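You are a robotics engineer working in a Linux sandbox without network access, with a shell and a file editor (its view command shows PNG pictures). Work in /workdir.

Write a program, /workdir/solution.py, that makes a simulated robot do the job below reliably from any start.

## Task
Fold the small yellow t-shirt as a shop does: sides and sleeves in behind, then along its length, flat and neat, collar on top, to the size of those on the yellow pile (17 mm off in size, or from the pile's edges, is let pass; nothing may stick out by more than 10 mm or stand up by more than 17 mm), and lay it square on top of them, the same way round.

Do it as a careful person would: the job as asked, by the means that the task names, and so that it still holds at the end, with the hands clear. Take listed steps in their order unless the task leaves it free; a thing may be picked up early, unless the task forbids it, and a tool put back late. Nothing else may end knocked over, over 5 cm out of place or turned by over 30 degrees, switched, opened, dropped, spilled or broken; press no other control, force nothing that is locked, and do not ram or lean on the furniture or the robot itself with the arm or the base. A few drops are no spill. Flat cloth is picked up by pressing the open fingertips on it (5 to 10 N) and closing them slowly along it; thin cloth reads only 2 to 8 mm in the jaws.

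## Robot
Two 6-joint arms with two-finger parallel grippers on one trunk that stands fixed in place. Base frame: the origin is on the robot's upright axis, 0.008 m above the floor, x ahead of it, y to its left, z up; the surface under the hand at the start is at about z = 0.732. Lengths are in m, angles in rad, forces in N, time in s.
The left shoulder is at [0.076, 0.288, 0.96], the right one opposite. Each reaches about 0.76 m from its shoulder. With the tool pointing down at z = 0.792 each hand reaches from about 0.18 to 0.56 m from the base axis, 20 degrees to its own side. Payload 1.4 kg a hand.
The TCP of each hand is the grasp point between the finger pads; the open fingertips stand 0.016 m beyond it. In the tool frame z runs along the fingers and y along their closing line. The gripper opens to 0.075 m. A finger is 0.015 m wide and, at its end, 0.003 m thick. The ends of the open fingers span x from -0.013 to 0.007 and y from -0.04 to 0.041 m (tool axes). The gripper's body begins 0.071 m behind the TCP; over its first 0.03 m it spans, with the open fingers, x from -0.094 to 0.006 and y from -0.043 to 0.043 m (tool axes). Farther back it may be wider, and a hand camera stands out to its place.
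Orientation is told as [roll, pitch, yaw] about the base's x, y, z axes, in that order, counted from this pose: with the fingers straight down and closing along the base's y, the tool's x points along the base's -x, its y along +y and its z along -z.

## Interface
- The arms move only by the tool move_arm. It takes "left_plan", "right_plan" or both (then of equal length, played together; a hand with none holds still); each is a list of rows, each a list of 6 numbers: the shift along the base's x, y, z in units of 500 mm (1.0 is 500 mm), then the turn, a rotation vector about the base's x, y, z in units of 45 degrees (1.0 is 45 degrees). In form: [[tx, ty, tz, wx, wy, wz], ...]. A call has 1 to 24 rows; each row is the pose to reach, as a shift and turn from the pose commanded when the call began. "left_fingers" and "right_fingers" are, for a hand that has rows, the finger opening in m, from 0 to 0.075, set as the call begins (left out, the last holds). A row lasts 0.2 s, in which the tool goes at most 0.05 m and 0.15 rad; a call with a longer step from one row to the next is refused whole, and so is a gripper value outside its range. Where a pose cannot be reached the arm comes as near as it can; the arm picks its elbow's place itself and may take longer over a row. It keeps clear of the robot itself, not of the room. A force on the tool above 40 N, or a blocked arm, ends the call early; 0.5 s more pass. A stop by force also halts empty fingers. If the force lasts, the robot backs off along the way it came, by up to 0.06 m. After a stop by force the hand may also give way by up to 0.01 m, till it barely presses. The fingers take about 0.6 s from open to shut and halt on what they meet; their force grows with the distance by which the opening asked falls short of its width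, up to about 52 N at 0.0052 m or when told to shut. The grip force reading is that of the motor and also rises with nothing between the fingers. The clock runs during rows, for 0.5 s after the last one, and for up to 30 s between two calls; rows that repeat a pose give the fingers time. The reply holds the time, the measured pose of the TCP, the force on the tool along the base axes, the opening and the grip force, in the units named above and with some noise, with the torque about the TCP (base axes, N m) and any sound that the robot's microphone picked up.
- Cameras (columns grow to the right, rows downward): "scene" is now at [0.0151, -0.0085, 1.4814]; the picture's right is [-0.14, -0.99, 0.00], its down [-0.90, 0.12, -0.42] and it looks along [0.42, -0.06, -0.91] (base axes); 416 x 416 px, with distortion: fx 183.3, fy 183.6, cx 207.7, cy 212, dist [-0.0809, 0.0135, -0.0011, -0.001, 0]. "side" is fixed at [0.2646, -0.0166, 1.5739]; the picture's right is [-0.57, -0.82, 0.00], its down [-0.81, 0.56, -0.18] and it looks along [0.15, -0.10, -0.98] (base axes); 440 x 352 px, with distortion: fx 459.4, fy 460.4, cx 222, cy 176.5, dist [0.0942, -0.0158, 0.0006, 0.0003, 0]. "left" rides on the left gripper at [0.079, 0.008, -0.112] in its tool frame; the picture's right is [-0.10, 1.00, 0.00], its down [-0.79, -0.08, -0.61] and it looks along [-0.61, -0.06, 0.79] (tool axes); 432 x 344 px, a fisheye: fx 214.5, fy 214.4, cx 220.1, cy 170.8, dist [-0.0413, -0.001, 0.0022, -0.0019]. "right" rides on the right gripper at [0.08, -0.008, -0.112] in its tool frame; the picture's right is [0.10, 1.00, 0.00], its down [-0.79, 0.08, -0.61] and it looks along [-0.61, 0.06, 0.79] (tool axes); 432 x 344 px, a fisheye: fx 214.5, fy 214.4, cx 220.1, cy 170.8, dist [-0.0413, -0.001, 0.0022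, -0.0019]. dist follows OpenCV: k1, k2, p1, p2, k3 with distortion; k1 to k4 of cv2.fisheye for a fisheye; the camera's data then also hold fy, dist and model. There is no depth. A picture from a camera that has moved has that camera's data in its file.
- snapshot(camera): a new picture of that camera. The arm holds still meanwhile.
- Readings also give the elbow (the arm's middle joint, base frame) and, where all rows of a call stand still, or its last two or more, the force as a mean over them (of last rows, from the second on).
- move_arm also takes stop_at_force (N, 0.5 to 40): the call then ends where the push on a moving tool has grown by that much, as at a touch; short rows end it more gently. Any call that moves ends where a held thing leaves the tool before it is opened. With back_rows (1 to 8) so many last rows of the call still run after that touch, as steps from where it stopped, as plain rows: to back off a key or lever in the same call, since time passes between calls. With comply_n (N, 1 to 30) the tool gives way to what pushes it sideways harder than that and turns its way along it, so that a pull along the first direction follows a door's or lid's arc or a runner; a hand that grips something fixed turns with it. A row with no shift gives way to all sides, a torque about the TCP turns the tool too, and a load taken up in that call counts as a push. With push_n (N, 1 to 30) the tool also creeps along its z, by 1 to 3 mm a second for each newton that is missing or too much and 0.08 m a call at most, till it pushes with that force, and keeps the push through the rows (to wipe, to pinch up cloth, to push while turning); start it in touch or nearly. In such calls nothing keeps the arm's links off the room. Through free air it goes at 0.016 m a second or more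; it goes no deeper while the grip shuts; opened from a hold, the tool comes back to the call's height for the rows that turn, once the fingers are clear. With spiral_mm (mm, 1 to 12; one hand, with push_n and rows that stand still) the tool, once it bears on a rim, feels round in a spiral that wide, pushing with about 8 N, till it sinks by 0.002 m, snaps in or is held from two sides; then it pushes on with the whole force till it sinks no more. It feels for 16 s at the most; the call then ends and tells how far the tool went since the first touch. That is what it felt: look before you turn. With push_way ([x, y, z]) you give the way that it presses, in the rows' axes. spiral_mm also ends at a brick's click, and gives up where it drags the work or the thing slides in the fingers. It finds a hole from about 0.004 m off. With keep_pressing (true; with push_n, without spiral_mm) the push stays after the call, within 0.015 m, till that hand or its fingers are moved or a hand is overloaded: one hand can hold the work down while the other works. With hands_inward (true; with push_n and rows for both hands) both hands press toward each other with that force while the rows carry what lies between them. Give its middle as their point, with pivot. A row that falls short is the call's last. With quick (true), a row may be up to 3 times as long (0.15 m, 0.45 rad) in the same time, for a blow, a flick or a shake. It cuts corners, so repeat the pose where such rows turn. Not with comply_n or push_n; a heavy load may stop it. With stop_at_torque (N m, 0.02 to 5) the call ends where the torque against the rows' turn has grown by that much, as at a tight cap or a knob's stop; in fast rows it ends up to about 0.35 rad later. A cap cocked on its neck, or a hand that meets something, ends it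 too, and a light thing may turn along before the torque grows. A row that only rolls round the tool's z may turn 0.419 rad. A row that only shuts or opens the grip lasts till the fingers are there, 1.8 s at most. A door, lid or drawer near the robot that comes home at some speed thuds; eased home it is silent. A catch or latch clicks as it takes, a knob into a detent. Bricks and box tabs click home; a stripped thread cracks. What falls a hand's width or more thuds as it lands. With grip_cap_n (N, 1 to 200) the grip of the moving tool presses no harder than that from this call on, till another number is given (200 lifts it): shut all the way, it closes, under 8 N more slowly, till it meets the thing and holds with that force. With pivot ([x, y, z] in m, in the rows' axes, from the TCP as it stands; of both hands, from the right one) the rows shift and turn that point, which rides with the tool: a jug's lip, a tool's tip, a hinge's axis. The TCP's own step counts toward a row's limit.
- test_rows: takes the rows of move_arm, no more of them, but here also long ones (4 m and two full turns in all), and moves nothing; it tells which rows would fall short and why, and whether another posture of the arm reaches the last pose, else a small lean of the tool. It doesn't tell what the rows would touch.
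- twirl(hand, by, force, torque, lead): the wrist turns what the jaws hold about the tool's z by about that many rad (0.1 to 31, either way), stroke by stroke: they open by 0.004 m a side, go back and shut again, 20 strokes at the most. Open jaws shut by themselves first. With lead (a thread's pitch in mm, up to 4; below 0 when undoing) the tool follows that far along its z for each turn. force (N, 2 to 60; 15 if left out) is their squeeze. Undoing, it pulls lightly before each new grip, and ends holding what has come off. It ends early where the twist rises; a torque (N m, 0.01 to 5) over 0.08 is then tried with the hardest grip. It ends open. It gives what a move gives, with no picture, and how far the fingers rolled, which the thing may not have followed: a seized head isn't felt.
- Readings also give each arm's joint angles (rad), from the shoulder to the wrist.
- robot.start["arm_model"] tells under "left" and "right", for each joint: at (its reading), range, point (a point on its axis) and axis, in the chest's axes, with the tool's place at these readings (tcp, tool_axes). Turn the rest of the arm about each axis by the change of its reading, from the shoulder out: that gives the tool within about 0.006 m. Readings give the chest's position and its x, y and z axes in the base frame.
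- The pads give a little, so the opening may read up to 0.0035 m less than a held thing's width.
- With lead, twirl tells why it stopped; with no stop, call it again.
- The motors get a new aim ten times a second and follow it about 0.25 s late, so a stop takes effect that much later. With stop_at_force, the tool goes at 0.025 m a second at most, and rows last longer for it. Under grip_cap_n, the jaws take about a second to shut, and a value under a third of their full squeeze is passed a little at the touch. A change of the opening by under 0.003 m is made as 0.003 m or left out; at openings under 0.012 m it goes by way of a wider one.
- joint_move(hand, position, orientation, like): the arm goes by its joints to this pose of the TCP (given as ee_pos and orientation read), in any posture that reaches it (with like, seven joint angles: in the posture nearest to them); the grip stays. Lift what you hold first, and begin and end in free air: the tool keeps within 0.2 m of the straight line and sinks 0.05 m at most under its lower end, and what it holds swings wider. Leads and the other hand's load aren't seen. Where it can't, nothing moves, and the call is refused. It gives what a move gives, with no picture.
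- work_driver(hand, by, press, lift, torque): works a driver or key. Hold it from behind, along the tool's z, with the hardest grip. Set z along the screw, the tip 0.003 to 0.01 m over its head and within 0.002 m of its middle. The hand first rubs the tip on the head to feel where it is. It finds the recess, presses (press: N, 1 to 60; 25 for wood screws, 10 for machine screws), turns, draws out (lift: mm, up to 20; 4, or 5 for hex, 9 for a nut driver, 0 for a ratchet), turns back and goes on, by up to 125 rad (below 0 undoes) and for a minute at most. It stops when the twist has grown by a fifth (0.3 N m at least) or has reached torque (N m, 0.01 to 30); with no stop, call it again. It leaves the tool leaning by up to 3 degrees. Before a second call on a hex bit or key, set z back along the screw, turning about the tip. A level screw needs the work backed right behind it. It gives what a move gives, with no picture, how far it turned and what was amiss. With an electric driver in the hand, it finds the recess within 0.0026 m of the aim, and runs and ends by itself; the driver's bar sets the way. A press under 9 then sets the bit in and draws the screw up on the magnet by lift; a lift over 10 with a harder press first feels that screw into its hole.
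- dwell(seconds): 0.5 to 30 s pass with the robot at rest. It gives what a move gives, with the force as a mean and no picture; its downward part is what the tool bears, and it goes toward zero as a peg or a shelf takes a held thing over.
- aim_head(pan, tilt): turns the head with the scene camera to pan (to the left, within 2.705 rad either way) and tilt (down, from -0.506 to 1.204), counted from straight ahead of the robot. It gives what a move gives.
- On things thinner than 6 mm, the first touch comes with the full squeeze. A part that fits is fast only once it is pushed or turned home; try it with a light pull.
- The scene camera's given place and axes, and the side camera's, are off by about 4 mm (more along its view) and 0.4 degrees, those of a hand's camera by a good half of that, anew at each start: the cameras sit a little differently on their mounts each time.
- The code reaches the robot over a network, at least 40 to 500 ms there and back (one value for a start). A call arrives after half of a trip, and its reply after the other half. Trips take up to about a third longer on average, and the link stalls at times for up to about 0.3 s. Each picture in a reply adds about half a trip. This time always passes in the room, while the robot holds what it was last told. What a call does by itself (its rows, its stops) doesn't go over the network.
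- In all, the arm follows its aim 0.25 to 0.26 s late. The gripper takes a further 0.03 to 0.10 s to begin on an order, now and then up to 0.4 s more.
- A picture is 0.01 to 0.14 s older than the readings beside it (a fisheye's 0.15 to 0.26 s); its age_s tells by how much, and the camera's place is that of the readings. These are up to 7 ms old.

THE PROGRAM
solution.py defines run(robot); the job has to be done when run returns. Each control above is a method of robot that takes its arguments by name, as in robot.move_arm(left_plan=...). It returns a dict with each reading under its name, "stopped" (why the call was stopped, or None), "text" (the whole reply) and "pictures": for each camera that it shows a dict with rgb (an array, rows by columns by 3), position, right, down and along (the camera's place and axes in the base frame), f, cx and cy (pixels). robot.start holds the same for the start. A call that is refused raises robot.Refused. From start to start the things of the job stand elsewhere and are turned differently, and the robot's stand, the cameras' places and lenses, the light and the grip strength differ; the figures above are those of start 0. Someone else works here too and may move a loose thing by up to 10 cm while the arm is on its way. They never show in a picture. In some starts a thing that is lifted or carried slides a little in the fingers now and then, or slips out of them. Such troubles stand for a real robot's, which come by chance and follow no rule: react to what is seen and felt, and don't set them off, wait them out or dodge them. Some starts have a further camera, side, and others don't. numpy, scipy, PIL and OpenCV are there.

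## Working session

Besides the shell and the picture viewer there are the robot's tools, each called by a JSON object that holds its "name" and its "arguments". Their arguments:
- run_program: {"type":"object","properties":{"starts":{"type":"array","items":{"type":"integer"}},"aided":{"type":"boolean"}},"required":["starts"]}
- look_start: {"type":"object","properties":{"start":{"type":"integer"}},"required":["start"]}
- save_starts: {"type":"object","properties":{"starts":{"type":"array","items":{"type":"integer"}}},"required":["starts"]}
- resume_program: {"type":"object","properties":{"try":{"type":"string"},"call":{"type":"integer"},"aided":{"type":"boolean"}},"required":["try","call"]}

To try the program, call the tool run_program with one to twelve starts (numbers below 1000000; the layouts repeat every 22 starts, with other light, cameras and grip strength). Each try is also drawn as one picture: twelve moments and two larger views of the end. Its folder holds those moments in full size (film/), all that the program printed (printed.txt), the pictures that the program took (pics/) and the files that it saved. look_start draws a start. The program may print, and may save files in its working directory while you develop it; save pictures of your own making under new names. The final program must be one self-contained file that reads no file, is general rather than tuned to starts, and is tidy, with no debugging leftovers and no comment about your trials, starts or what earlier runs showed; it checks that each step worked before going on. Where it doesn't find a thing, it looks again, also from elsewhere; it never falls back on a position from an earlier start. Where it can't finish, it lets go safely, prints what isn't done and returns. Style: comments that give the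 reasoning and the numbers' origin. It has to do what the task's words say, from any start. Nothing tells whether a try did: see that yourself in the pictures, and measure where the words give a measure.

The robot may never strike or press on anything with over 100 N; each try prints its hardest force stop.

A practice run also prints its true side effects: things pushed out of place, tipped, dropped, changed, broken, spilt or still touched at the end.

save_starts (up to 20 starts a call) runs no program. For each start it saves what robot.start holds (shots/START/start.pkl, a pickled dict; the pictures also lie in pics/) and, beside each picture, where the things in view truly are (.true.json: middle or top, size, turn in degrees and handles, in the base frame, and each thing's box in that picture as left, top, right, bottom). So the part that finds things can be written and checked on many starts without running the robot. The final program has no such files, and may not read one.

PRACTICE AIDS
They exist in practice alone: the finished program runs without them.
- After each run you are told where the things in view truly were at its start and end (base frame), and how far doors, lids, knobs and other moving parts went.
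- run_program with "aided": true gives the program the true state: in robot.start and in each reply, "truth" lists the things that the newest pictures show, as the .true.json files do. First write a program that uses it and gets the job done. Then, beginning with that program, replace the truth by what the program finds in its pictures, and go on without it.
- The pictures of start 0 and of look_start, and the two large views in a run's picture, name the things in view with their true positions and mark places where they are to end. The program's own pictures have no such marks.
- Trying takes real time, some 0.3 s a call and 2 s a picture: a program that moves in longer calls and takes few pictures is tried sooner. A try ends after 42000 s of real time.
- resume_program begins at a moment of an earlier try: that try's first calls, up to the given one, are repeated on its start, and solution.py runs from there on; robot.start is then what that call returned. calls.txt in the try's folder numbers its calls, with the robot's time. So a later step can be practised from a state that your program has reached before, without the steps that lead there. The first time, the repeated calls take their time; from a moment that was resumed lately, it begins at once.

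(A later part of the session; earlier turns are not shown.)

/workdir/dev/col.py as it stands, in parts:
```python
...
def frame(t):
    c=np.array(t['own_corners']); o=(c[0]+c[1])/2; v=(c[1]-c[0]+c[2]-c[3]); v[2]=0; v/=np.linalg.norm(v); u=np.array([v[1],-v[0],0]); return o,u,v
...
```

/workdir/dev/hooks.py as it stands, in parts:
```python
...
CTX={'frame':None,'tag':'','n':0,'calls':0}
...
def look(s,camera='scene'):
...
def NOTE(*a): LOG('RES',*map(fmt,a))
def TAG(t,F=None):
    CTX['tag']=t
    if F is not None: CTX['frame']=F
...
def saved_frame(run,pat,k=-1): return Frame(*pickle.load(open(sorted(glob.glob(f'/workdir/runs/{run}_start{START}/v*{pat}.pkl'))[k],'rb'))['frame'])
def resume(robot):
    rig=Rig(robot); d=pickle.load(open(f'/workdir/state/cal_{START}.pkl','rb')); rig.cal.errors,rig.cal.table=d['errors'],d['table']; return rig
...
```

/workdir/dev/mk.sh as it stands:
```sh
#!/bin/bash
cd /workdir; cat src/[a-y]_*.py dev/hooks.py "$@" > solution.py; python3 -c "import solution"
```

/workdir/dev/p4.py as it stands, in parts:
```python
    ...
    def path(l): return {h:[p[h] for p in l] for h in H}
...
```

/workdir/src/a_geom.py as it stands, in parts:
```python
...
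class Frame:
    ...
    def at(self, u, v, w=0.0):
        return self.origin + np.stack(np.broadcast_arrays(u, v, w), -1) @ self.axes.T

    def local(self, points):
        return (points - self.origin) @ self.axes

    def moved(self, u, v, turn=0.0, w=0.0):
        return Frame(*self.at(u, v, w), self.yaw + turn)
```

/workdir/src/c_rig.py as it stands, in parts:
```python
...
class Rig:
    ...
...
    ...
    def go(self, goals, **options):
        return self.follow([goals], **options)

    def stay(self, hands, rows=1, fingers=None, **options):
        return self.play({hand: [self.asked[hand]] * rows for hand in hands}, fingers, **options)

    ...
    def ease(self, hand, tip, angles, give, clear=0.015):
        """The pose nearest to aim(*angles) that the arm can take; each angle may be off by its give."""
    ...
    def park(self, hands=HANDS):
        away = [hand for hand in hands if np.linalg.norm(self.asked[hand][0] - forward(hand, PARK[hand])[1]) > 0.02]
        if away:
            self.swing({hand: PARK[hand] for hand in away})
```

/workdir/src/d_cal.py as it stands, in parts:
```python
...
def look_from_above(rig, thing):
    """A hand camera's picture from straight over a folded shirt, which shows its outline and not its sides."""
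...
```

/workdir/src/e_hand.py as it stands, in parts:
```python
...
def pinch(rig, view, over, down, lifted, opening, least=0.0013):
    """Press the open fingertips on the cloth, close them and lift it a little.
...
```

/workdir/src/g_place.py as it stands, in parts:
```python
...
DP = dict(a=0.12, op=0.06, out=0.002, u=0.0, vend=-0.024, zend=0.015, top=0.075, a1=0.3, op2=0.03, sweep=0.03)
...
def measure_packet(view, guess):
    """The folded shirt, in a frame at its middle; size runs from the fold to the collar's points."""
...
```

View /tmp/a.png

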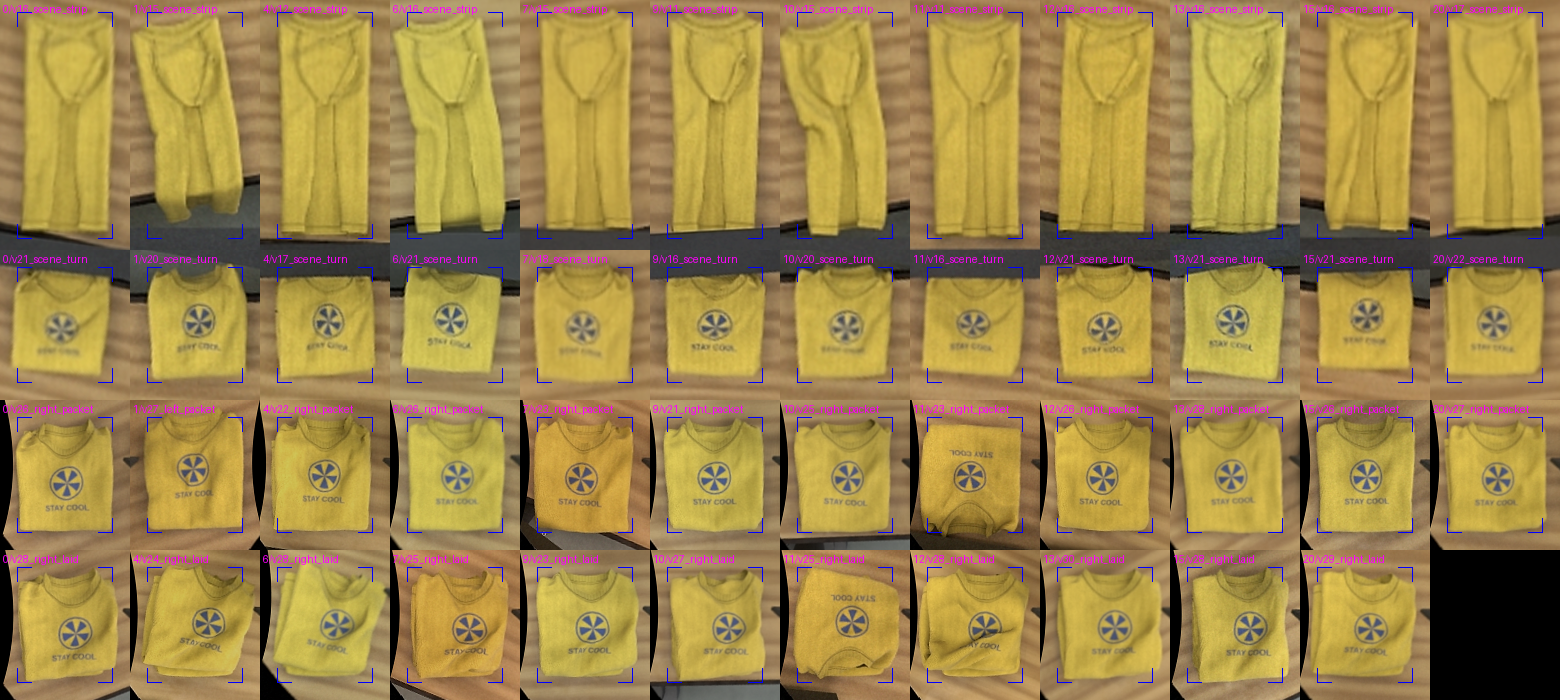

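```bash
cd /workdir && grep -E 'RES (pile|located)' runs/034_start11/log.txt; grep -iE 'force|blocked' runs/034_start20/log.txt | cut -c1-260; grep -E 'RES shove' runs/034_start{1,6,10,20}/log.txt; grep FAIL runs/034_start1/log.txt; grep -n snapshot runs/034_start4/calls.txt | tail -6 | cut -d: -f2
python3 - <<'EOF'
s=open('/workdir/dev/hooks.py').read()
s+='''def CORN(F): return F.local(np.array(CTX['truth'][0]['corners']))*1e3 if CTX['truth'] else ''
'''
open('/workdir/dev/hooks.py','w').write(s)
EOF
cat > dev/s3.py <<'EOF'
def drag_test(robot,run,path,look=True):
    rig=resume(robot); rig.pile=pile=saved_frame(run,'laid').moved(0.22,0); frame=saved_frame(run,'packet').moved(0.22,0); TAG('packet',frame.moved(-0.22,0)); view=rig.look()
    def pose(frame,v,height,lean=DP['a'],give=np.array([0.1,0.7,0.1])): return {'right':rig.ease('right',frame.at(DP['u'],v,height),(frame.yaw,0.0,lean),give)}
    packet=measure_packet(look_from_above(rig,frame),frame); frame=packet.frame
    v=-packet.widths.mean()/2+DP['op']/2*np.cos(DP['a'])-DP['out']
    if pinch(rig,view,pose(frame,v,0.09),pose(frame,v,0.016),pose(frame,v,0.03),DP['op'],0.0046) is None: return
    TAG('drag',pile.moved(-0.22,0)); e=DP['op']-DP['out']-packet.widths.mean()/2+DP['vend']
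    for v,w,a in path(e):
        rig.go(pose(pile,v,w,a))
        if look: rig.look(); NOTE('at',v*1e3,w*1e3,CORN(pile)); rig.look('right')
    rig.stay(['right'],fingers=DP['op2']); rig.follow([pose(pile,e-DP['sweep'],w,a),pose(pile,e-DP['sweep'],0.08)],step=0.015)
    TAG('laid',pile.moved(-0.22,0)); measure_packet(look_from_above(rig,pile),pile); rig.park(); rig.look(); NOTE('end',CORN(pile))
EOF
cat > dev/v.py <<'EOF'
DP.update(a=0.22,op=0.05,out=0.006,u=-0.012)
def main(robot): drag_test(robot,'034',lambda e:((0.15,0.025,0.22),(0.125,0.07,0.3),(0.08,0.075,0.3),(0.03,0.08,0.3),(e+0.045,0.075,0.3),(e+0.015,0.05,0.3),(e,0.018,0.3)))
EOF
dev/mk.sh dev/s3.py dev/v.py
```

```text
RES pile [302 -442 772] 5.3
RES located 49 [11 10] -5.5
RES located 33 [17 118] -13.4
RES located 44 [2 -2] 6.1
RES located 43 [-1 -3] 3.6
   EXTRA {'stopped in row 3 (left hand)': 'the force on the tool passed its limit at 48 N (the readings are from after the stop); the commanded pose is now the measured one'}
len      t=89.2 rt=397 l tip=[ 38.1 -14.3   7.2] lag=[0. 0. 0.] [0. 0. 0.] F=[0.1, 2.3, 5.9] gap=74.9 gf=0.1 m=0.34 stopped in row 3 (left hand): the force on the tool passed its limit at 48 N (the readings are from after the stop); the commanded pose is now t
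len      t=89.2 rt=397 r tip=[243.6 -52.2  11.4] lag=[0. 0. 0.] [0. 0. 0.] F=[-6.9, -4.8, 1.2] gap=74.9 gf=0.1 m=0.19 stopped in row 3 (left hand): the force on the tool passed its limit at 48 N (the readings are from after the stop); the commanded pose is now
   EXTRA {'stopped in row 4 (left hand)': 'the force on the tool passed its limit at 50 N (the readings are from after the stop); the commanded pose is now the measured one'}
len      t=114.7 rt=470 l tip=[ 37.3 -15.7   7.4] lag=[0. 0. 0.] [0. 0. 0.] F=[-0.3, 2.0, 4.6] gap=74.9 gf=0.0 m=0.32 stopped in row 4 (left hand): the force on the tool passed its limit at 50 N (the readings are from after the stop); the commanded pose is now
len      t=114.7 rt=470 r tip=[242.8 -58.   10.8] lag=[0. 0. 0.] [0. 0. 0.] F=[-6.2, -5.0, 0.5] gap=74.9 gf=0.1 m=0.24 stopped in row 4 (left hand): the force on the tool passed its limit at 50 N (the readings are from after the stop); the commanded pose is no
runs/034_start1/log.txt:RES shove [0 100] 0.0 [261 219]
runs/034_start1/log.txt:RES shove [-110 -160] -8.1 [174 53]
runs/034_start6/log.txt:RES shove [-80 100] 0.0 [251 196]
runs/034_start6/log.txt:RES shove [-90 -140] -9.1 [185 42]
runs/034_start10/log.txt:RES shove [-30 140] -12.5 [246 190]
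runs/034_start10/log.txt:RES shove [-80 -160] -10.5 [191 28]
runs/034_start20/log.txt:RES shove [-60 -160] -5.3 [188 36]
runs/034_start20/log.txt:RES shove [-60 -160] -2.8 [184 21]
runs/034_start20/log.txt:RES shove [-50 -140] -5.5 [192 29]
RES FAIL Trouble('an arm was stopped on its way: right hand out of reach, approached as far as the arm can: row 24 (row 24: the arm would meet the other arm; short by 0.011 m and 0.017 rad)') | run:1192 main:1196 lay_on_pile:1107 pinch:776 approach:763 travel:604 swing:601
74 142.6 s snapshot
80 155.2 s snapshot
82 158.9 s snapshot
84 162.8 s snapshot
93 187.1 s snapshot
95 190.2 s snapshot
```

```bash
cd /workdir && wc -l src/*.py dev/*.py && cat src/a_geom.py src/b_vision.py
```

```text
   141 src/a_geom.py
   319 src/b_vision.py
   149 src/c_rig.py
   121 src/d_cal.py
   125 src/e_hand.py
   181 src/f_fold.py
    84 src/g_place.py
    53 dev/base.py
    17 dev/calan.py
    36 dev/calan2.py
    22 dev/calan3.py
    28 dev/caltest.py
    23 dev/cam.py
    52 dev/col.py
    34 dev/colfit.py
    11 dev/crop.py
    16 dev/dbg.py
    33 dev/e1.py
    34 dev/e2.py
    36 dev/e3.py
    22 dev/e4.py
    39 dev/e5.py
    36 dev/e6.py
    36 dev/e7.py
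    10 dev/e8.py
    13 dev/edge.py
    15 dev/env.py
    24 dev/feas.py
    78 dev/hooks.py
    32 dev/kin.py
    13 dev/kin0.py
    25 dev/lay.py
     6 dev/ld.py
     6 dev/low.py
    13 dev/mont.py
    81 dev/p1.py
    95 dev/p2.py
   112 dev/p3.py
    61 dev/p4.py
    28 dev/plate.py
    38 dev/s1.py
     7 dev/s2.py
    12 dev/s3.py
     8 dev/t1.py
     8 dev/t2.py
     5 dev/t3.py
    27 dev/tips.py
    26 dev/tmpl.py
    20 dev/top.py
     2 dev/v.py
    16 dev/vw.py
     7 dev/wide.py
    19 dev/x0.py
    19 dev/x1.py
    26 dev/x2.py
    28 dev/x3.py
    15 dev/x4.py
  2543 total
import cv2
import numpy as np
from scipy.ndimage import map_coordinates
from scipy.optimize import minimize
from scipy.spatial.transform import Rotation


class Trouble(Exception):
    """A step failed in a way that the program cannot put right."""


# ---------------------------------------------------------------------------
# Geometry and the arms' kinematics
# ---------------------------------------------------------------------------

HANDS = ("left", "right")
SIDE = {"left": 1.0, "right": -1.0}
OTHER = {"left": "right", "right": "left"}
UP = np.array([0.0, 0.0, 1.0])
DOWN = np.diag([-1.0, 1.0, -1.0])       # the tool's axes at orientation [0, 0, 0]
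TIP = np.array([0.001, 0.0, 0.016])     # between the fingers' pointed ends, in tool axes

# Lengths and ranges are those of arm_model, written for the six moving joints:
# swing, shoulder, elbow, wrist pitch, wrist yaw, roll.
UPPER_ARM, FOREARM, WRIST = 0.264, np.array([0.245, 0.0, 0.06]), 0.074
HAND = np.array([0.1663, 0.0, -0.044])
FLANGE = np.array([[0.0, 0.0, 1.0], [0.0, 1.0, 0.0], [-1.0, 0.0, 0.0]])
JOINT_LOW = np.array([-2.5, -1.536, 0.035, -1.536, -1.536, -2.059])
JOINT_HIGH = np.array([2.5, 2.059, 3.054, 1.536, 1.536, 2.059])


def rot_x(a):
    c, s = np.cos(a), np.sin(a)
    return np.array([[1, 0, 0], [0, c, -s], [0, s, c]])


def rot_y(a):
    c, s = np.cos(a), np.sin(a)
    return np.array([[c, 0, s], [0, 1, 0], [-s, 0, c]])


def rot_z(a):
    c, s = np.cos(a), np.sin(a)
    return np.array([[c, -s, 0], [s, c, 0], [0, 0, 1]])


def rot(vector):
    return cv2.Rodrigues(np.asarray(vector, float))[0]


def rot_vector(matrix):
    return Rotation.from_matrix(matrix).as_rotvec()


def unit(v):
    return v / np.linalg.norm(v, axis=-1, keepdims=True).clip(1e-12)


def wrap(angle):
    return (angle + np.pi) % (2 * np.pi) - np.pi


def box_distance(points, half):
    """Distance from a box of these half sizes round the origin; below 0 inside it."""
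    beyond = abs(points) - half
    return np.linalg.norm(beyond.clip(0), axis=-1) + beyond.max(-1).clip(max=0)


def best_fit(misfit, x, outlier=np.inf, rounds=5):
    """Gauss-Newton least squares in which misfits beyond outlier count for little."""
    x = np.array(x, float)
    for _ in range(rounds):
        r = misfit(x)
        slope = np.stack([(misfit(x + step) - r) / 1e-6 for step in 1e-6 * np.eye(len(x))], 1)
        weight = 1 / np.sqrt(1 + (r / outlier) ** 2)
        x = x - np.linalg.lstsq(slope * weight[:, None], r * weight, rcond=1e-6)[0]
    return x, misfit(x)


def shoulder(hand):
    return np.array([0.06, 0.3 * SIDE[hand], 0.96])


def bearing(hand, point):
    x, y, _ = point - shoulder(hand)
    return np.arctan2(y, x)


def distance(hand, point):
    return np.linalg.norm((point - shoulder(hand))[:2])


def by_nearness(point):
    return HANDS if point[1] > 0 else HANDS[::-1]


def forward(hand, q):
    """The arm's joints (shoulder, elbow, wrist pitch, wrist centre), TCP and tool axes."""
    swing = rot_z(q[0])
    upper = swing @ rot_y(q[1])
    fore = upper @ rot_y(q[2] - np.pi / 2)
    wrist = fore @ rot_y(q[3])
    flange = wrist @ rot_z(q[4]) @ rot_x(q[5])
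    joints = shoulder(hand) + np.cumsum(
        [0.02 * swing[:, 0], UPPER_ARM * upper[:, 2], fore @ FOREARM, WRIST * wrist[:, 0]], axis=0)
    return joints, joints[3] + flange @ HAND, flange @ FLANGE


def inverse(hand, tcp, axes):
    """Joint angles for a TCP pose, and the margins (rad) to the arm's limits; below 0: out of reach."""
    flange = axes @ FLANGE.T
    centre = tcp - flange @ HAND - shoulder(hand)
    swing = np.arctan2(centre[1], centre[0])
    m = rot_z(-swing) @ flange
    pitch = np.arctan2(-m[2, 0], m[0, 0])
    out = np.hypot(centre[0], centre[1]) - 0.02 - WRIST * np.cos(pitch)
    up = centre[2] + WRIST * np.sin(pitch)
    fore, span = np.hypot(FOREARM[0], FOREARM[2]), np.hypot(out, up)
    bend = np.arccos(np.clip((span**2 - UPPER_ARM**2 - fore**2) / (2 * UPPER_ARM * fore), -1, 1))
    lift = np.arctan2(out, up) - np.arctan2(fore * np.sin(bend), UPPER_ARM + fore * np.cos(bend))
    elbow = bend + np.arctan2(FOREARM[2], FOREARM[0])
    q = np.array([swing, lift, elbow, pitch - lift - elbow + np.pi / 2,
                  np.arcsin(np.clip(m[1, 0], -1, 1)), np.arctan2(-m[1, 2], m[1, 1])])
    # A centimetre short of the stretched arm counts like 0.1 rad short of a stop.
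    return q, np.concatenate([q - JOINT_LOW, JOINT_HIGH - q, [10 * (UPPER_ARM + fore - span)]])


class Frame:
    """A thing's place on the table: u runs toward its collar, v to the left of that, w up."""

    def __init__(self, x, y, z, yaw):
        self.origin, self.yaw, self.axes = np.array([x, y, z], float), yaw, rot_z(yaw)

    def at(self, u, v, w=0.0):
        return self.origin + np.stack(np.broadcast_arrays(u, v, w), -1) @ self.axes.T

    def local(self, points):
        return (points - self.origin) @ self.axes

    def moved(self, u, v, turn=0.0, w=0.0):
        return Frame(*self.at(u, v, w), self.yaw + turn)


# ---------------------------------------------------------------------------
# Pictures
# ---------------------------------------------------------------------------

# The flat shirt's pattern (u from the hem, v from the middle; measured in a picture
# from above): hem corner, armpit, the cuff's two ends, shoulder seam, collar.
HALF_PATTERN = [(-0.002, 0.167), (0.259, 0.168), (0.247, 0.204), (0.338, 0.262), (0.352, 0.246),
                (0.393, 0.176), (0.406, 0.149), (0.437, 0.071), (0.451, 0.054), (0.438, 0.031)]
NECK = 0.4345           # u of the neck opening's middle
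CLOTH_EDGE = 0.003      # height of the flat shirt's visible edge over the table
# The same for a shirt of the pile, from its middle: fold, side, shoulder, collar.
HALF_FOLDED = [(-0.105, 0.055), (-0.098, 0.081), (-0.06, 0.087), (0.08, 0.0885), (0.088, 0.083),
               (0.094, 0.0625), (0.107, 0.048), (0.098, 0.028)]


def mirrored(half, neck):
    return np.array(half + [(neck, 0.0)] + [(u, -v) for u, v in half[::-1]])


PATTERN, FOLDED = mirrored(HALF_PATTERN, NECK), mirrored(HALF_FOLDED, 0.0955)
STRIP = mirrored([(0.0, 0.09), (0.43, 0.09)] + HALF_PATTERN[-3:], NECK)     # with both sides folded in


def outline_points(polygon, step=0.008):
    """Points along a clockwise polygon, and its outward normals there."""
    points, normals = [], []
    for a, b in zip(polygon, np.roll(polygon, -1, 0)):
        count = max(1, int(np.linalg.norm(b - a) / step))
        along = unit(b - a)
        points += [a + (b - a) * (k + 0.5) / count for k in range(count)]
        normals += [(-along[1], along[0])] * count
    return np.array(points), np.array(normals)


class View:
    """A picture, its camera's pose (columns of axes: right, down, along) and its colour classes."""

    def __init__(self, picture):
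        self.lens = picture
        self.rgb = np.asarray(picture["rgb"], np.float32)
        self.told = (np.array(picture["position"], float),
                     np.array([picture[k] for k in ("right", "down", "along")], float).T)
        self.pose = self.told
        # Logarithms make the measures blind to brightness; the offset calms dark, grainy pixels.
        red, green, blue = np.moveaxis(np.log(cv2.GaussianBlur(self.rgb, (0, 0), 0.6) + 12), -1, 0)
        self.warmth = red - blue                # cloth and wood; not the grey robot or room
        tint = 2 * green - red - blue           # cloth about 0.63, wood about 0.15
        # The black arms can take on a warm cast, but have under half the table's brightness.
        self.warmth[red < np.median(red[self.warmth > 0.35]) - 0.5] = 0.0
        warm = tint[self.warmth > 0.35]
        cloth, wood = warm[warm > 0.4], warm[warm <= 0.4]
        level = (np.median(cloth) + np.median(wood)) / 2 if min(len(cloth), len(wood)) > 300 else 0.4
        self.yellow = tint - level              # above 0 on yellow cloth

    def project(self, points, pose=None):
        """Pixel (column, row) of each point; far outside the picture where the lens can't see it."""
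        position, axes = pose or self.pose
        x, y, z = np.moveaxis((points - position) @ axes, -1, 0)
        k = self.lens["dist"]
        radius = np.hypot(x, y).clip(1e-9)
        angle = np.arctan2(radius, z)
        if self.lens["model"] == "fisheye":
            t = angle**2
            scale = angle * (1 + t * (k[0] + t * (k[1] + t * (k[2] + t * k[3])))) / radius
            col, row, seen = x * scale, y * scale, angle < 1.35
        else:
            a, b = x / z.clip(0.02), y / z.clip(0.02)
            t = a * a + b * b
            scale = 1 + t * (k[0] + t * (k[1] + t * k[4]))
            col = a * scale + 2 * k[2] * a * b + k[3] * (t + 2 * a * a)
            row = b * scale + k[2] * (t + 2 * b * b) + 2 * k[3] * a * b
            seen = angle < 1.08
        pixels = np.stack([self.lens["f"] * col + self.lens["cx"], self.lens["fy"] * row + self.lens["cy"]], -1)
        return np.where(seen[..., None], pixels, -1e3)

    @staticmethod
    def sample(image, pixels, outside=np.nan):
        return map_coordinates(image, [pixels[..., 1], pixels[..., 0]], order=1, cval=outside)

    def classes(self, points):
        """+1 where a point shows yellow cloth, -1 where it shows the table, 0 where it is hidden."""
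        pixels = self.project(points)
        yellow, warm = self.sample(self.yellow, pixels, -1.0), self.sample(self.warmth, pixels, 0.0)
        return np.where(yellow > 0, 1.0, np.where(warm > 0.35, -1.0, 0.0))

    def edges(self, points, normals, reach):
        """Look across a predicted outline, reach pixels each way, for where cloth gives way to table.

        Returns the points that have such an edge, the edge's pixels and its normals in the picture.
        """
        pixels = self.project(points)
        along = self.project(points + 0.001 * np.cross(UP, normals)) - pixels
        across = unit(along[:, ::-1] * [-1, 1])
        across *= np.sign(np.sum((self.project(points + 0.001 * normals) - pixels) * across, 1))[:, None]
        steps = np.arange(-reach, reach + 0.1, 0.5)
        line = self.sample(self.yellow, pixels[:, None] + steps[:, None] * across[:, None])
        cost = np.where((line[:, :-1] > 0) & (line[:, 1:] <= 0), abs(steps[:-1]), np.inf)
        found = pixels + (steps[cost.argmin(1)] + 0.25)[:, None] * across
        good = np.isfinite(cost.min(1)) & (self.sample(self.warmth, found + 3 * across, 0.0) > 0.35)
        good &= (self.sample(self.yellow, found + 3 * across) < 0) & (self.sample(self.yellow, found - 3 * across) > 0)
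        points, found, across = points[good], found[good], across[good]
        # Blur mixes colours linearly, so the share of cloth colour summed across the edge
        # places it to a fraction of a pixel however sharp the camera is.
        steps = np.linspace(-2.5, 2.5, 11)
        line = self.sample(self.rgb @ np.float32([-1, 2, -1]), found[:, None] + steps[:, None] * across[:, None], 0.0)
        share = ((line - line[:, -1:]) / (line[:, :1] - line[:, -1:]).clip(1.0)).clip(-0.2, 1.2)
        return points, found + (0.5 * share.sum(1) - 2.75)[:, None] * across, across

    def trace(self, frame, a, b, height, reach=0.035):
        """The cloth's edge (u, v) within reach of the line from a to b, with the table to that line's left."""
        share = np.linspace(0, 1, 2 + int(np.linalg.norm(np.subtract(b, a)) / 0.005))[:, None]
        points = frame.at(*(a + share * np.subtract(b, a)).T, height)
        normal = unit(np.cross(UP, points[-1] - points[0]))
        pixels = np.median(np.linalg.norm(self.project(points + reach * normal) - self.project(points), axis=1))
        points, found, across = self.edges(points, np.tile(normal, (len(points), 1)), np.clip(round(pixels), 3, 60))
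        for _ in range(2):
            pixels = self.project(points)
            per_metre = np.sum((self.project(points + 0.001 * normal) - pixels) * across, 1) / 0.001
            points = points + (np.sum((found - pixels) * across, 1) / per_metre)[:, None] * normal
        return frame.local(points)[:, :2]


def on_table(frame, polygon, height):
    """A polygon's outline points and normals, laid out in a frame."""
    points, normals = outline_points(polygon)
    return frame.at(*points.T, height), frame.at(*normals.T) - frame.origin


def fit_outline(view, polygon, frame, height, reaches=(8, 4, 3), height_known=True):
    """Shift and turn a frame until the polygon lies on the cloth's edges. Also the share that does."""
    total = len(outline_points(polygon)[0])
    for reach in reaches:
        points, found, across = view.edges(*on_table(frame, polygon, height), reach)
        if len(points) < 0.2 * total:
            return frame, 0.0
        local = frame.local(points)

        def misfit(x):
            return np.sum((view.project(frame.moved(*x).at(*local.T)) - found) * across, 1)

        x, rest = best_fit(misfit, np.zeros(3 if height_known else 4), outlier=reach / 4)
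        frame = frame.moved(*x)
    return frame, np.sum(abs(rest) < reach / 3) / total


def search(view, polygon, guess, height, span=0.15, turn=0.6, cell=0.006):
    """Try a polygon at every place within span of a guess, and every turn within turn; returns the best frame."""
    middle = np.array([(polygon[:, 0].min() + polygon[:, 0].max()) / 2, 0.0])
    half = 5 + int(np.linalg.norm(polygon - middle, axis=1).max() / cell)
    grid = cell * np.arange(-half - int(span / cell), half + int(span / cell) + 1)
    around = Frame(*guess.at(*middle), 0.0)
    seen = view.classes(around.at(grid[:, None], grid, height)).astype(np.float32)
    best = (-np.inf,)
    for yaw in guess.yaw + 0.06 * np.arange(-int(turn / 0.06), int(turn / 0.06) + 1):
        corners = (polygon - middle) @ rot_z(yaw)[:2, :2].T / cell + half
        inside = cv2.fillPoly(np.zeros((2 * half + 1,) * 2, np.float32), [np.int32(corners[:, ::-1].round())], 1.0)
        # Cloth inside the polygon and table in a rim round it both count for it.
        score = cv2.matchTemplate(seen, 2 * inside - cv2.dilate(inside, np.ones((9, 9))), cv2.TM_CCORR)
        i, j = np.unravel_index(score.argmax(), score.shape)
        best = max(best, (score[i, j], grid[i + half], grid[j + half], wrap(yaw)))
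    return around.moved(*best[1:]).moved(-middle[0], 0.0)


def fit_line(along, across):
    """Slope and offset of a straight edge, little swayed by a bulge or a rounded corner."""
    return best_fit(lambda x: np.polyval(x, along) - across, [0.0, np.median(across)], outlier=0.003)[0]


class Piece:
    """The shirt with its sides folded in, as traced in one picture.

    frame lies on its middle line. sides (by hand), near and far hold the (u, v) of its edges in that frame.
    """

    def __init__(self, view, frame, near, far, height):
        for _ in range(2):
            ends = [(near + 0.015, 0.09), (far - 0.035, 0.09)]
            self.sides = {"left": view.trace(frame, *ends, height),
                          "right": view.trace(frame, *np.multiply(ends, [1, -1])[::-1], height)}
            if min(map(len, self.sides.values())) < 8:
                raise Trouble("the shirt's folded sides can't be made out")
            left, right = (fit_line(*self.sides[hand].T) for hand in HANDS)
            slope, offset = (left + right) / 2
            self.frame, frame = frame, frame.moved(0.0, offset, np.arctan(slope))
        self.view, self.widths = view, np.polyval(left - right, [ends[0][0], ends[1][0]])
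        self.near = view.trace(self.frame, (near, -0.07), (near, 0.07), height)
        self.far = view.trace(self.frame, (far - 0.012, 0.08), (far - 0.012, -0.08), height)


def disturbed(before, after, table):
    """Whether cloth has come or gone between two pictures, over more than a blurred edge's width."""
    grid = Frame(0, 0, table, 0).at(np.arange(0.15, 0.85, 0.003)[:, None], np.arange(-0.8, 0.6, 0.003), 0.01)
    same = before.classes(grid) * after.classes(grid)
    changed = np.uint8(same < 0) & cv2.erode(np.uint8(same != 0), np.ones((9, 9)))    # not at an arm's outline
    return cv2.morphologyEx(changed, cv2.MORPH_OPEN, np.ones((4, 4))).sum() > 120


# ---------------------------------------------------------------------------
# Calibration
# ---------------------------------------------------------------------------

class Calibration:
    """Turns readings into true poses.

    The hands lie up to 2 cm and 6 degrees from where they are read, too much for pinching an edge.
    The flat shirt is a target of known shape that all cameras see, so one fit over a dozen pictures
    ties the head camera, both arms and the table together.
    """

    # Expected size of each error (m, rad). The camera mounts' are from the robot's description.
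    HEAD_SPREAD = [0.004, 0.004, 0.006] + [0.007] * 3
    ARM_SPREAD = ([0.0025] * 3 + [0.005] * 3                    # the hand camera's mount
                  + [0.02, 0.005, 0.005, 0.01, 0.02]            # the arm's mount: shift and tilt
                  + [0.01, 0.03, 0.02, 0.07, 0.04, 0.05]        # the joints' zeros
                  + [0.02])                                     # the wrist's sag under the hand

    def __init__(self):
        self.table = 0.738      # "about 0.732", give or take a centimetre: only a first guess
        self.errors = {"scene": np.zeros(6), "left": np.zeros(18), "right": np.zeros(18)}
        self.fingertips = []

    def true_pose(self, hand, tcp, axes, errors=None):
        """Where the TCP and tool axes are when they read so."""
        e = self.errors[hand] if errors is None else errors
        q = inverse(hand, tcp, axes)[0]
        _, model_tcp, model_axes = forward(hand, q)
        sag = e[17] * np.sin(q[4]) * np.cos(q[1] + q[2] + q[3])
        _, true_tcp, true_axes = forward(hand, q + e[11:17] + [0, 0, 0, 0, sag, 0])
        tilt = rot([e[9], e[10], 0.0])
        true_tcp = shoulder(hand) + e[6:9] + tilt @ (true_tcp - shoulder(hand))
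        return tcp + true_tcp - model_tcp, tilt @ true_axes @ model_axes.T @ axes

    def command(self, hand, tip, axes):
        """The TCP pose to command so that the fingertips truly come to this pose."""
        goal = tip - axes @ TIP
        tcp, ask = goal, axes
        for _ in range(3):
            true_tcp, true_axes = self.true_pose(hand, tcp, ask)
            tcp, ask = tcp + goal - true_tcp, ask @ true_axes.T @ axes
        return tcp, rot(rot_vector(ask))

    def camera_pose(self, camera, view, reading, errors=None):
        e = self.errors[camera] if errors is None else errors
        position, axes = view.told
        if camera in HANDS:
            true_tcp, true_axes = self.true_pose(camera, *reading, e)
            turn = true_axes @ reading[1].T
            position, axes = true_tcp + turn @ (position - reading[0]), turn @ axes
        return position + axes @ e[:3], axes @ rot(e[3:6])

    def note_fingertips(self, hand, view, reading):
        """Find the open fingers' dark ends in their camera's picture: they tell how it sits on the hand."""
        # The points of the two ends that stand highest in the picture, in tool axes.
        ends = reading[0] + np.array([[0.008, -0.0385, 0.0127], [0.008, 0.0385, 0.0127]]) @ reading[1].T
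        found = []
        for col, row in view.project(ends, view.told).astype(int) - 16:
            patch = cv2.resize(view.rgb[row:row + 33, col:col + 33, 0], None, fx=4, fy=4, interpolation=cv2.INTER_CUBIC)
            dark = patch < (np.median(patch) + np.percentile(patch, 3)) / 2
            _, labels, stats, _ = cv2.connectedComponentsWithStats(np.uint8(dark))
            rows, cols = np.nonzero(labels == 1 + stats[1:, cv2.CC_STAT_AREA].argmax())
            if rows.min() == 0 or dark.mean() > 0.35:       # something else that is dark lies behind it
                return
            found.append([col + cols[rows < rows.min() + 6].mean() / 4 - 0.375, row + rows.min() / 4 - 0.5])
        self.fingertips.append((hand, view, ends, np.array(found)))

    @staticmethod
    def match(view, shirt):
        """Move one camera freely until the pattern lies on the shirt; returns the edges found, or None."""
        points, normals = on_table(shirt, PATTERN, CLOTH_EDGE)
        position, axes = view.pose
        rim = np.stack([points - 0.012 * normals, points + 0.012 * normals])
        best = (-np.inf,)
        for a in np.arange(-0.2, 0.21, 0.025):
            for b in np.arange(-0.2, 0.21, 0.025):
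                view.pose = position, axes @ rot([a, b, 0.0])
                inner, outer = view.classes(rim)
                best = max(best, (inner.sum() - outer.sum() - 50 * np.hypot(a, b), a, b))

        def pose(x):
            return position + x[:3], axes @ rot(x[3:])

        x = np.array([0, 0, 0, best[1], best[2], 0.0])
        for reach in (16, 12, 8, 5, 3):
            view.pose = pose(x)
            seen, found, across = view.edges(points, normals, reach)
            if len(seen) < 50:
                return None

            def misfit(x):
                return np.append(np.sum((view.project(seen, pose(x)) - found) * across, 1), x[:3] / 0.02)

            x, rest = best_fit(misfit, x, outlier=reach / 4)
        close = abs(rest[:-3]) < 1.5
        return (shirt.local(seen[close]), found[close], across[close]) if close.mean() > 0.75 else None

    def solve(self, shots, shirt):
        """Fit all errors and the shirt's place to shots of (camera, view, reading, edges)."""
        parts = {"scene": slice(4, 10), "left": slice(10, 28), "right": slice(28, 46)}
        spread = np.array(self.HEAD_SPREAD + 2 * self.ARM_SPREAD)

        def misfit(x):
            frame, rows = Frame(*x[:4]), []
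            for camera, view, reading, (local, found, across) in shots:
                pose = self.camera_pose(camera, view, reading, x[parts[camera]])
                # The head is stiff; a hand's pictures also carry the play in its joints.
                weight = 2.0 if camera == "scene" else 0.4
                rows.append(weight * np.sum((view.project(frame.at(*local.T), pose) - found) * across, 1))
            for hand, view, ends, found in self.fingertips:
                e, (position, axes) = x[parts[hand]], view.told
                rows.append((view.project(ends, (position + axes @ e[:3], axes @ rot(e[3:6]))) - found).ravel())
            return np.concatenate(rows + [x[4:] / spread])

        start = np.concatenate([shirt.origin, [shirt.yaw]] + [self.errors[c] for c in parts])
        x, rest = best_fit(misfit, start, rounds=3)
        self.errors = {camera: x[part] for camera, part in parts.items()}
        self.table = x[2]
        return Frame(*x[:4]), np.sqrt(np.mean(rest**2))
```

```bash
cd /workdir && cat src/c_rig.py
```

```text
# ---------------------------------------------------------------------------
# Moving the arms
# ---------------------------------------------------------------------------

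OPEN = 0.075
# Swung out to the sides, the arms hide neither the shirt nor the pile from the head.
PARK = {"left": np.array([1.15, 0.15, 1.65, 1.3, 0.0, 0.0]), "right": np.array([-1.45, 0.15, 1.65, 1.3, 0.0, 0.0])}
# The robot refuses poses that bring a hand near the beam that carries its arms. Fitted to test_rows'
# answers, to 5 mm: the beam's middle and half sizes, and the hand as balls (tool x, y, z, radius)
# for the camera, the motor, the two finger roots and the two fingertips.
BEAM_MIDDLE, BEAM_HALF = np.array([0.0, 0.0, 0.824]), np.array([0.147, 0.424, 0.033])
HAND_BALLS = np.array([[0.085, 0.0, -0.12, 0.03], [-0.08, 0.0, -0.072, 0.06],
                       [-0.005, 0.028, -0.061, 0.033], [-0.005, -0.028, -0.061, 0.033],
                       [-0.004, 0.016, -0.006, 0.031], [-0.004, -0.016, -0.006, 0.031]])


def aim(yaw, pitch=0.0, lean=0.0):
    """Tool axes with the camera behind and the jaws closing across the heading yaw.

    pitch swings the fingers from straight down toward that heading, lean toward its left.
    """
    return rot_z(yaw) @ rot_x(lean) @ rot_y(-pitch) @ DOWN


class Rig:
    """The robot, moved by true fingertip poses (position, tool axes)."""

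    def __init__(self, robot):
        self.robot, self.reply, self.cal = robot, robot.start, Calibration()
        self.asked, self.pile = {}, None
        self.resync()

    def reading(self, hand):
        turn = Rotation.from_euler("xyz", self.reply[hand + "_orientation"]).as_matrix()
        return np.array(self.reply[hand + "_ee_pos"], float), turn @ DOWN

    def gap(self, hand):
        return self.reply[hand + "_finger_gap"]

    def resync(self, hands=HANDS):
        """Rows count from the commanded pose, which stops and pushing change; at rest in free air it is the reading."""
        self.asked.update({hand: self.reading(hand) for hand in hands})

    def tip(self, hand, commanded=False):
        tcp, axes = self.cal.true_pose(hand, *(self.asked[hand] if commanded else self.reading(hand)))
        return tcp + axes @ TIP, axes

    def look(self, camera="scene"):
        view = View(self.robot.snapshot(camera=camera)["pictures"][camera])
        view.pose = self.cal.camera_pose(camera, view, self.reading(camera) if camera in HANDS else None)
        return view

    def face(self, point):
        """Turn the head to a point; the head is 0.74 m above the table."""
        tilt = np.arctan2(0.74, np.hypot(point[0], point[1]))
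        self.reply = self.robot.aim_head(pan=float(np.arctan2(point[1], point[0])), tilt=float(min(tilt, 1.2)))

    def play(self, paths, fingers=None, **options):
        """Run lists of commanded TCP poses, 24 rows to a call. Returns why it stopped, or None."""
        count = max(map(len, paths.values()))
        for first in range(0, count, 24):
            call = dict(options)
            for hand, path in paths.items():
                rows = (path + path[-1:] * (count - len(path)))[first:first + 24]
                tcp, axes = self.asked[hand]
                call[hand + "_plan"] = [np.append((p - tcp) / 0.5, rot_vector(a @ axes.T) / (np.pi / 4)).tolist()
                                        for p, a in rows]
                if fingers is not None and first == 0:
                    call[hand + "_fingers"] = float(fingers)
            self.reply = self.robot.move_arm(**call)
            self.asked.update({hand: path[:first + 24][-1] for hand, path in paths.items()})
            # A row that falls short also ends the call, but is told under a name of its own.
            short = [f"{key}: {value}" for key, value in self.reply.items()
                     if key != "text" and isinstance(value, str) and "short by" in value]
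            if self.reply["stopped"] or short:
                self.resync(paths)
                return self.reply["stopped"] or short[0]
        return None

    def follow(self, path, step=0.02, spin=0.14, fingers=None, rest=0, **options):
        """Lead the fingertips through a list of {hand: pose}, at most step metres and spin radians to a row."""
        corners = {hand: [self.asked[hand]] + [self.cal.command(hand, *poses[hand]) for poses in path]
                   for hand in path[0]}
        rows = {hand: [] for hand in corners}
        for k in range(len(path)):
            legs = {hand: (c[k + 1][0] - c[k][0], rot_vector(c[k + 1][1] @ c[k][1].T)) for hand, c in corners.items()}
            count = 1 + int(max(max(np.linalg.norm(shift) / step, np.linalg.norm(turn) / spin)
                                for shift, turn in legs.values()))
            for hand, (shift, turn) in legs.items():
                tcp, axes = corners[hand][k]
                rows[hand] += [(tcp + s * shift, rot(s * turn) @ axes) for s in np.arange(1, count + 1) / count]
        return self.play({hand: r + r[-1:] * rest for hand, r in rows.items()}, fingers, **options)

    def go(self, goals, **options):
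        return self.follow([goals], **options)

    def stay(self, hands, rows=1, fingers=None, **options):
        return self.play({hand: [self.asked[hand]] * rows for hand in hands}, fingers, **options)

    def room(self, hand, tip, axes, clear=0.015):
        """How far a pose is from the joints' limits, the beam, the table and the pile; all above 0 if it will do."""
        tcp, asked = self.cal.command(hand, tip, axes)
        beam = box_distance(tcp + HAND_BALLS[:, :3] @ asked.T - BEAM_MIDDLE, BEAM_HALF) - HAND_BALLS[:, 3]
        # Of the hand's bulk only the camera comes low.
        camera = tip + axes @ (HAND_BALLS[0, :3] - TIP)
        low = camera[2] - self.cal.table
        if self.pile:
            low = min(low, box_distance(self.pile.local(camera) + 0.05 * UP, [0.12, 0.1, 0.05]))
        return np.concatenate([inverse(hand, tcp, asked)[1] - 0.1, 10 * (beam - 0.005),
                               [10 * (low - HAND_BALLS[0, 3] - clear)]])

    def ease(self, hand, tip, angles, give, clear=0.015):
        """The pose nearest to aim(*angles) that the arm can take; each angle may be off by its give."""
        def axes(x):
            return aim(*(angles + x * give))

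        def room(x):
            return self.room(hand, tip, axes(x), clear)

        x = np.zeros(3)
        if room(x).min() < 0 and distance(hand, tip) < 0.78:
            x = minimize(lambda x: x @ x, x, method="SLSQP", bounds=[(-1, 1)] * 3,
                         constraints={"type": "ineq", "fun": room}, options={"maxiter": 25}).x
        if room(x).min() < -0.005:
            raise Trouble(f"the {hand} hand can't reach {tip.round(2)}")
        return tip, axes(x)

    def swing(self, goals, fingers=None):
        """Go through free air to these joint angles, evenly in all joints, so that no limit is met on the way."""
        starts = {hand: inverse(hand, *self.asked[hand])[0] for hand in goals}
        for count in range(1, 80):
            paths = {hand: [forward(hand, q)[1:] for q in np.linspace(starts[hand], goal, count + 1)]
                     for hand, goal in goals.items()}
            if all(np.linalg.norm(b[0] - a[0]) < 0.045 and np.linalg.norm(rot_vector(b[1] @ a[1].T)) < 0.14
                   for path in paths.values() for a, b in zip(path, path[1:])):
                break
        stopped = self.play({hand: path[1:] + path[-1:] for hand, path in paths.items()}, fingers)
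        if stopped:
            raise Trouble("an arm was stopped on its way: " + stopped)

    def travel(self, goals, fingers=None):
        self.swing({hand: inverse(hand, *self.cal.command(hand, *pose))[0] for hand, pose in goals.items()}, fingers)

    def park(self, hands=HANDS):
        away = [hand for hand in hands if np.linalg.norm(self.asked[hand][0] - forward(hand, PARK[hand])[1]) > 0.02]
        if away:
            self.swing({hand: PARK[hand] for hand in away})
```

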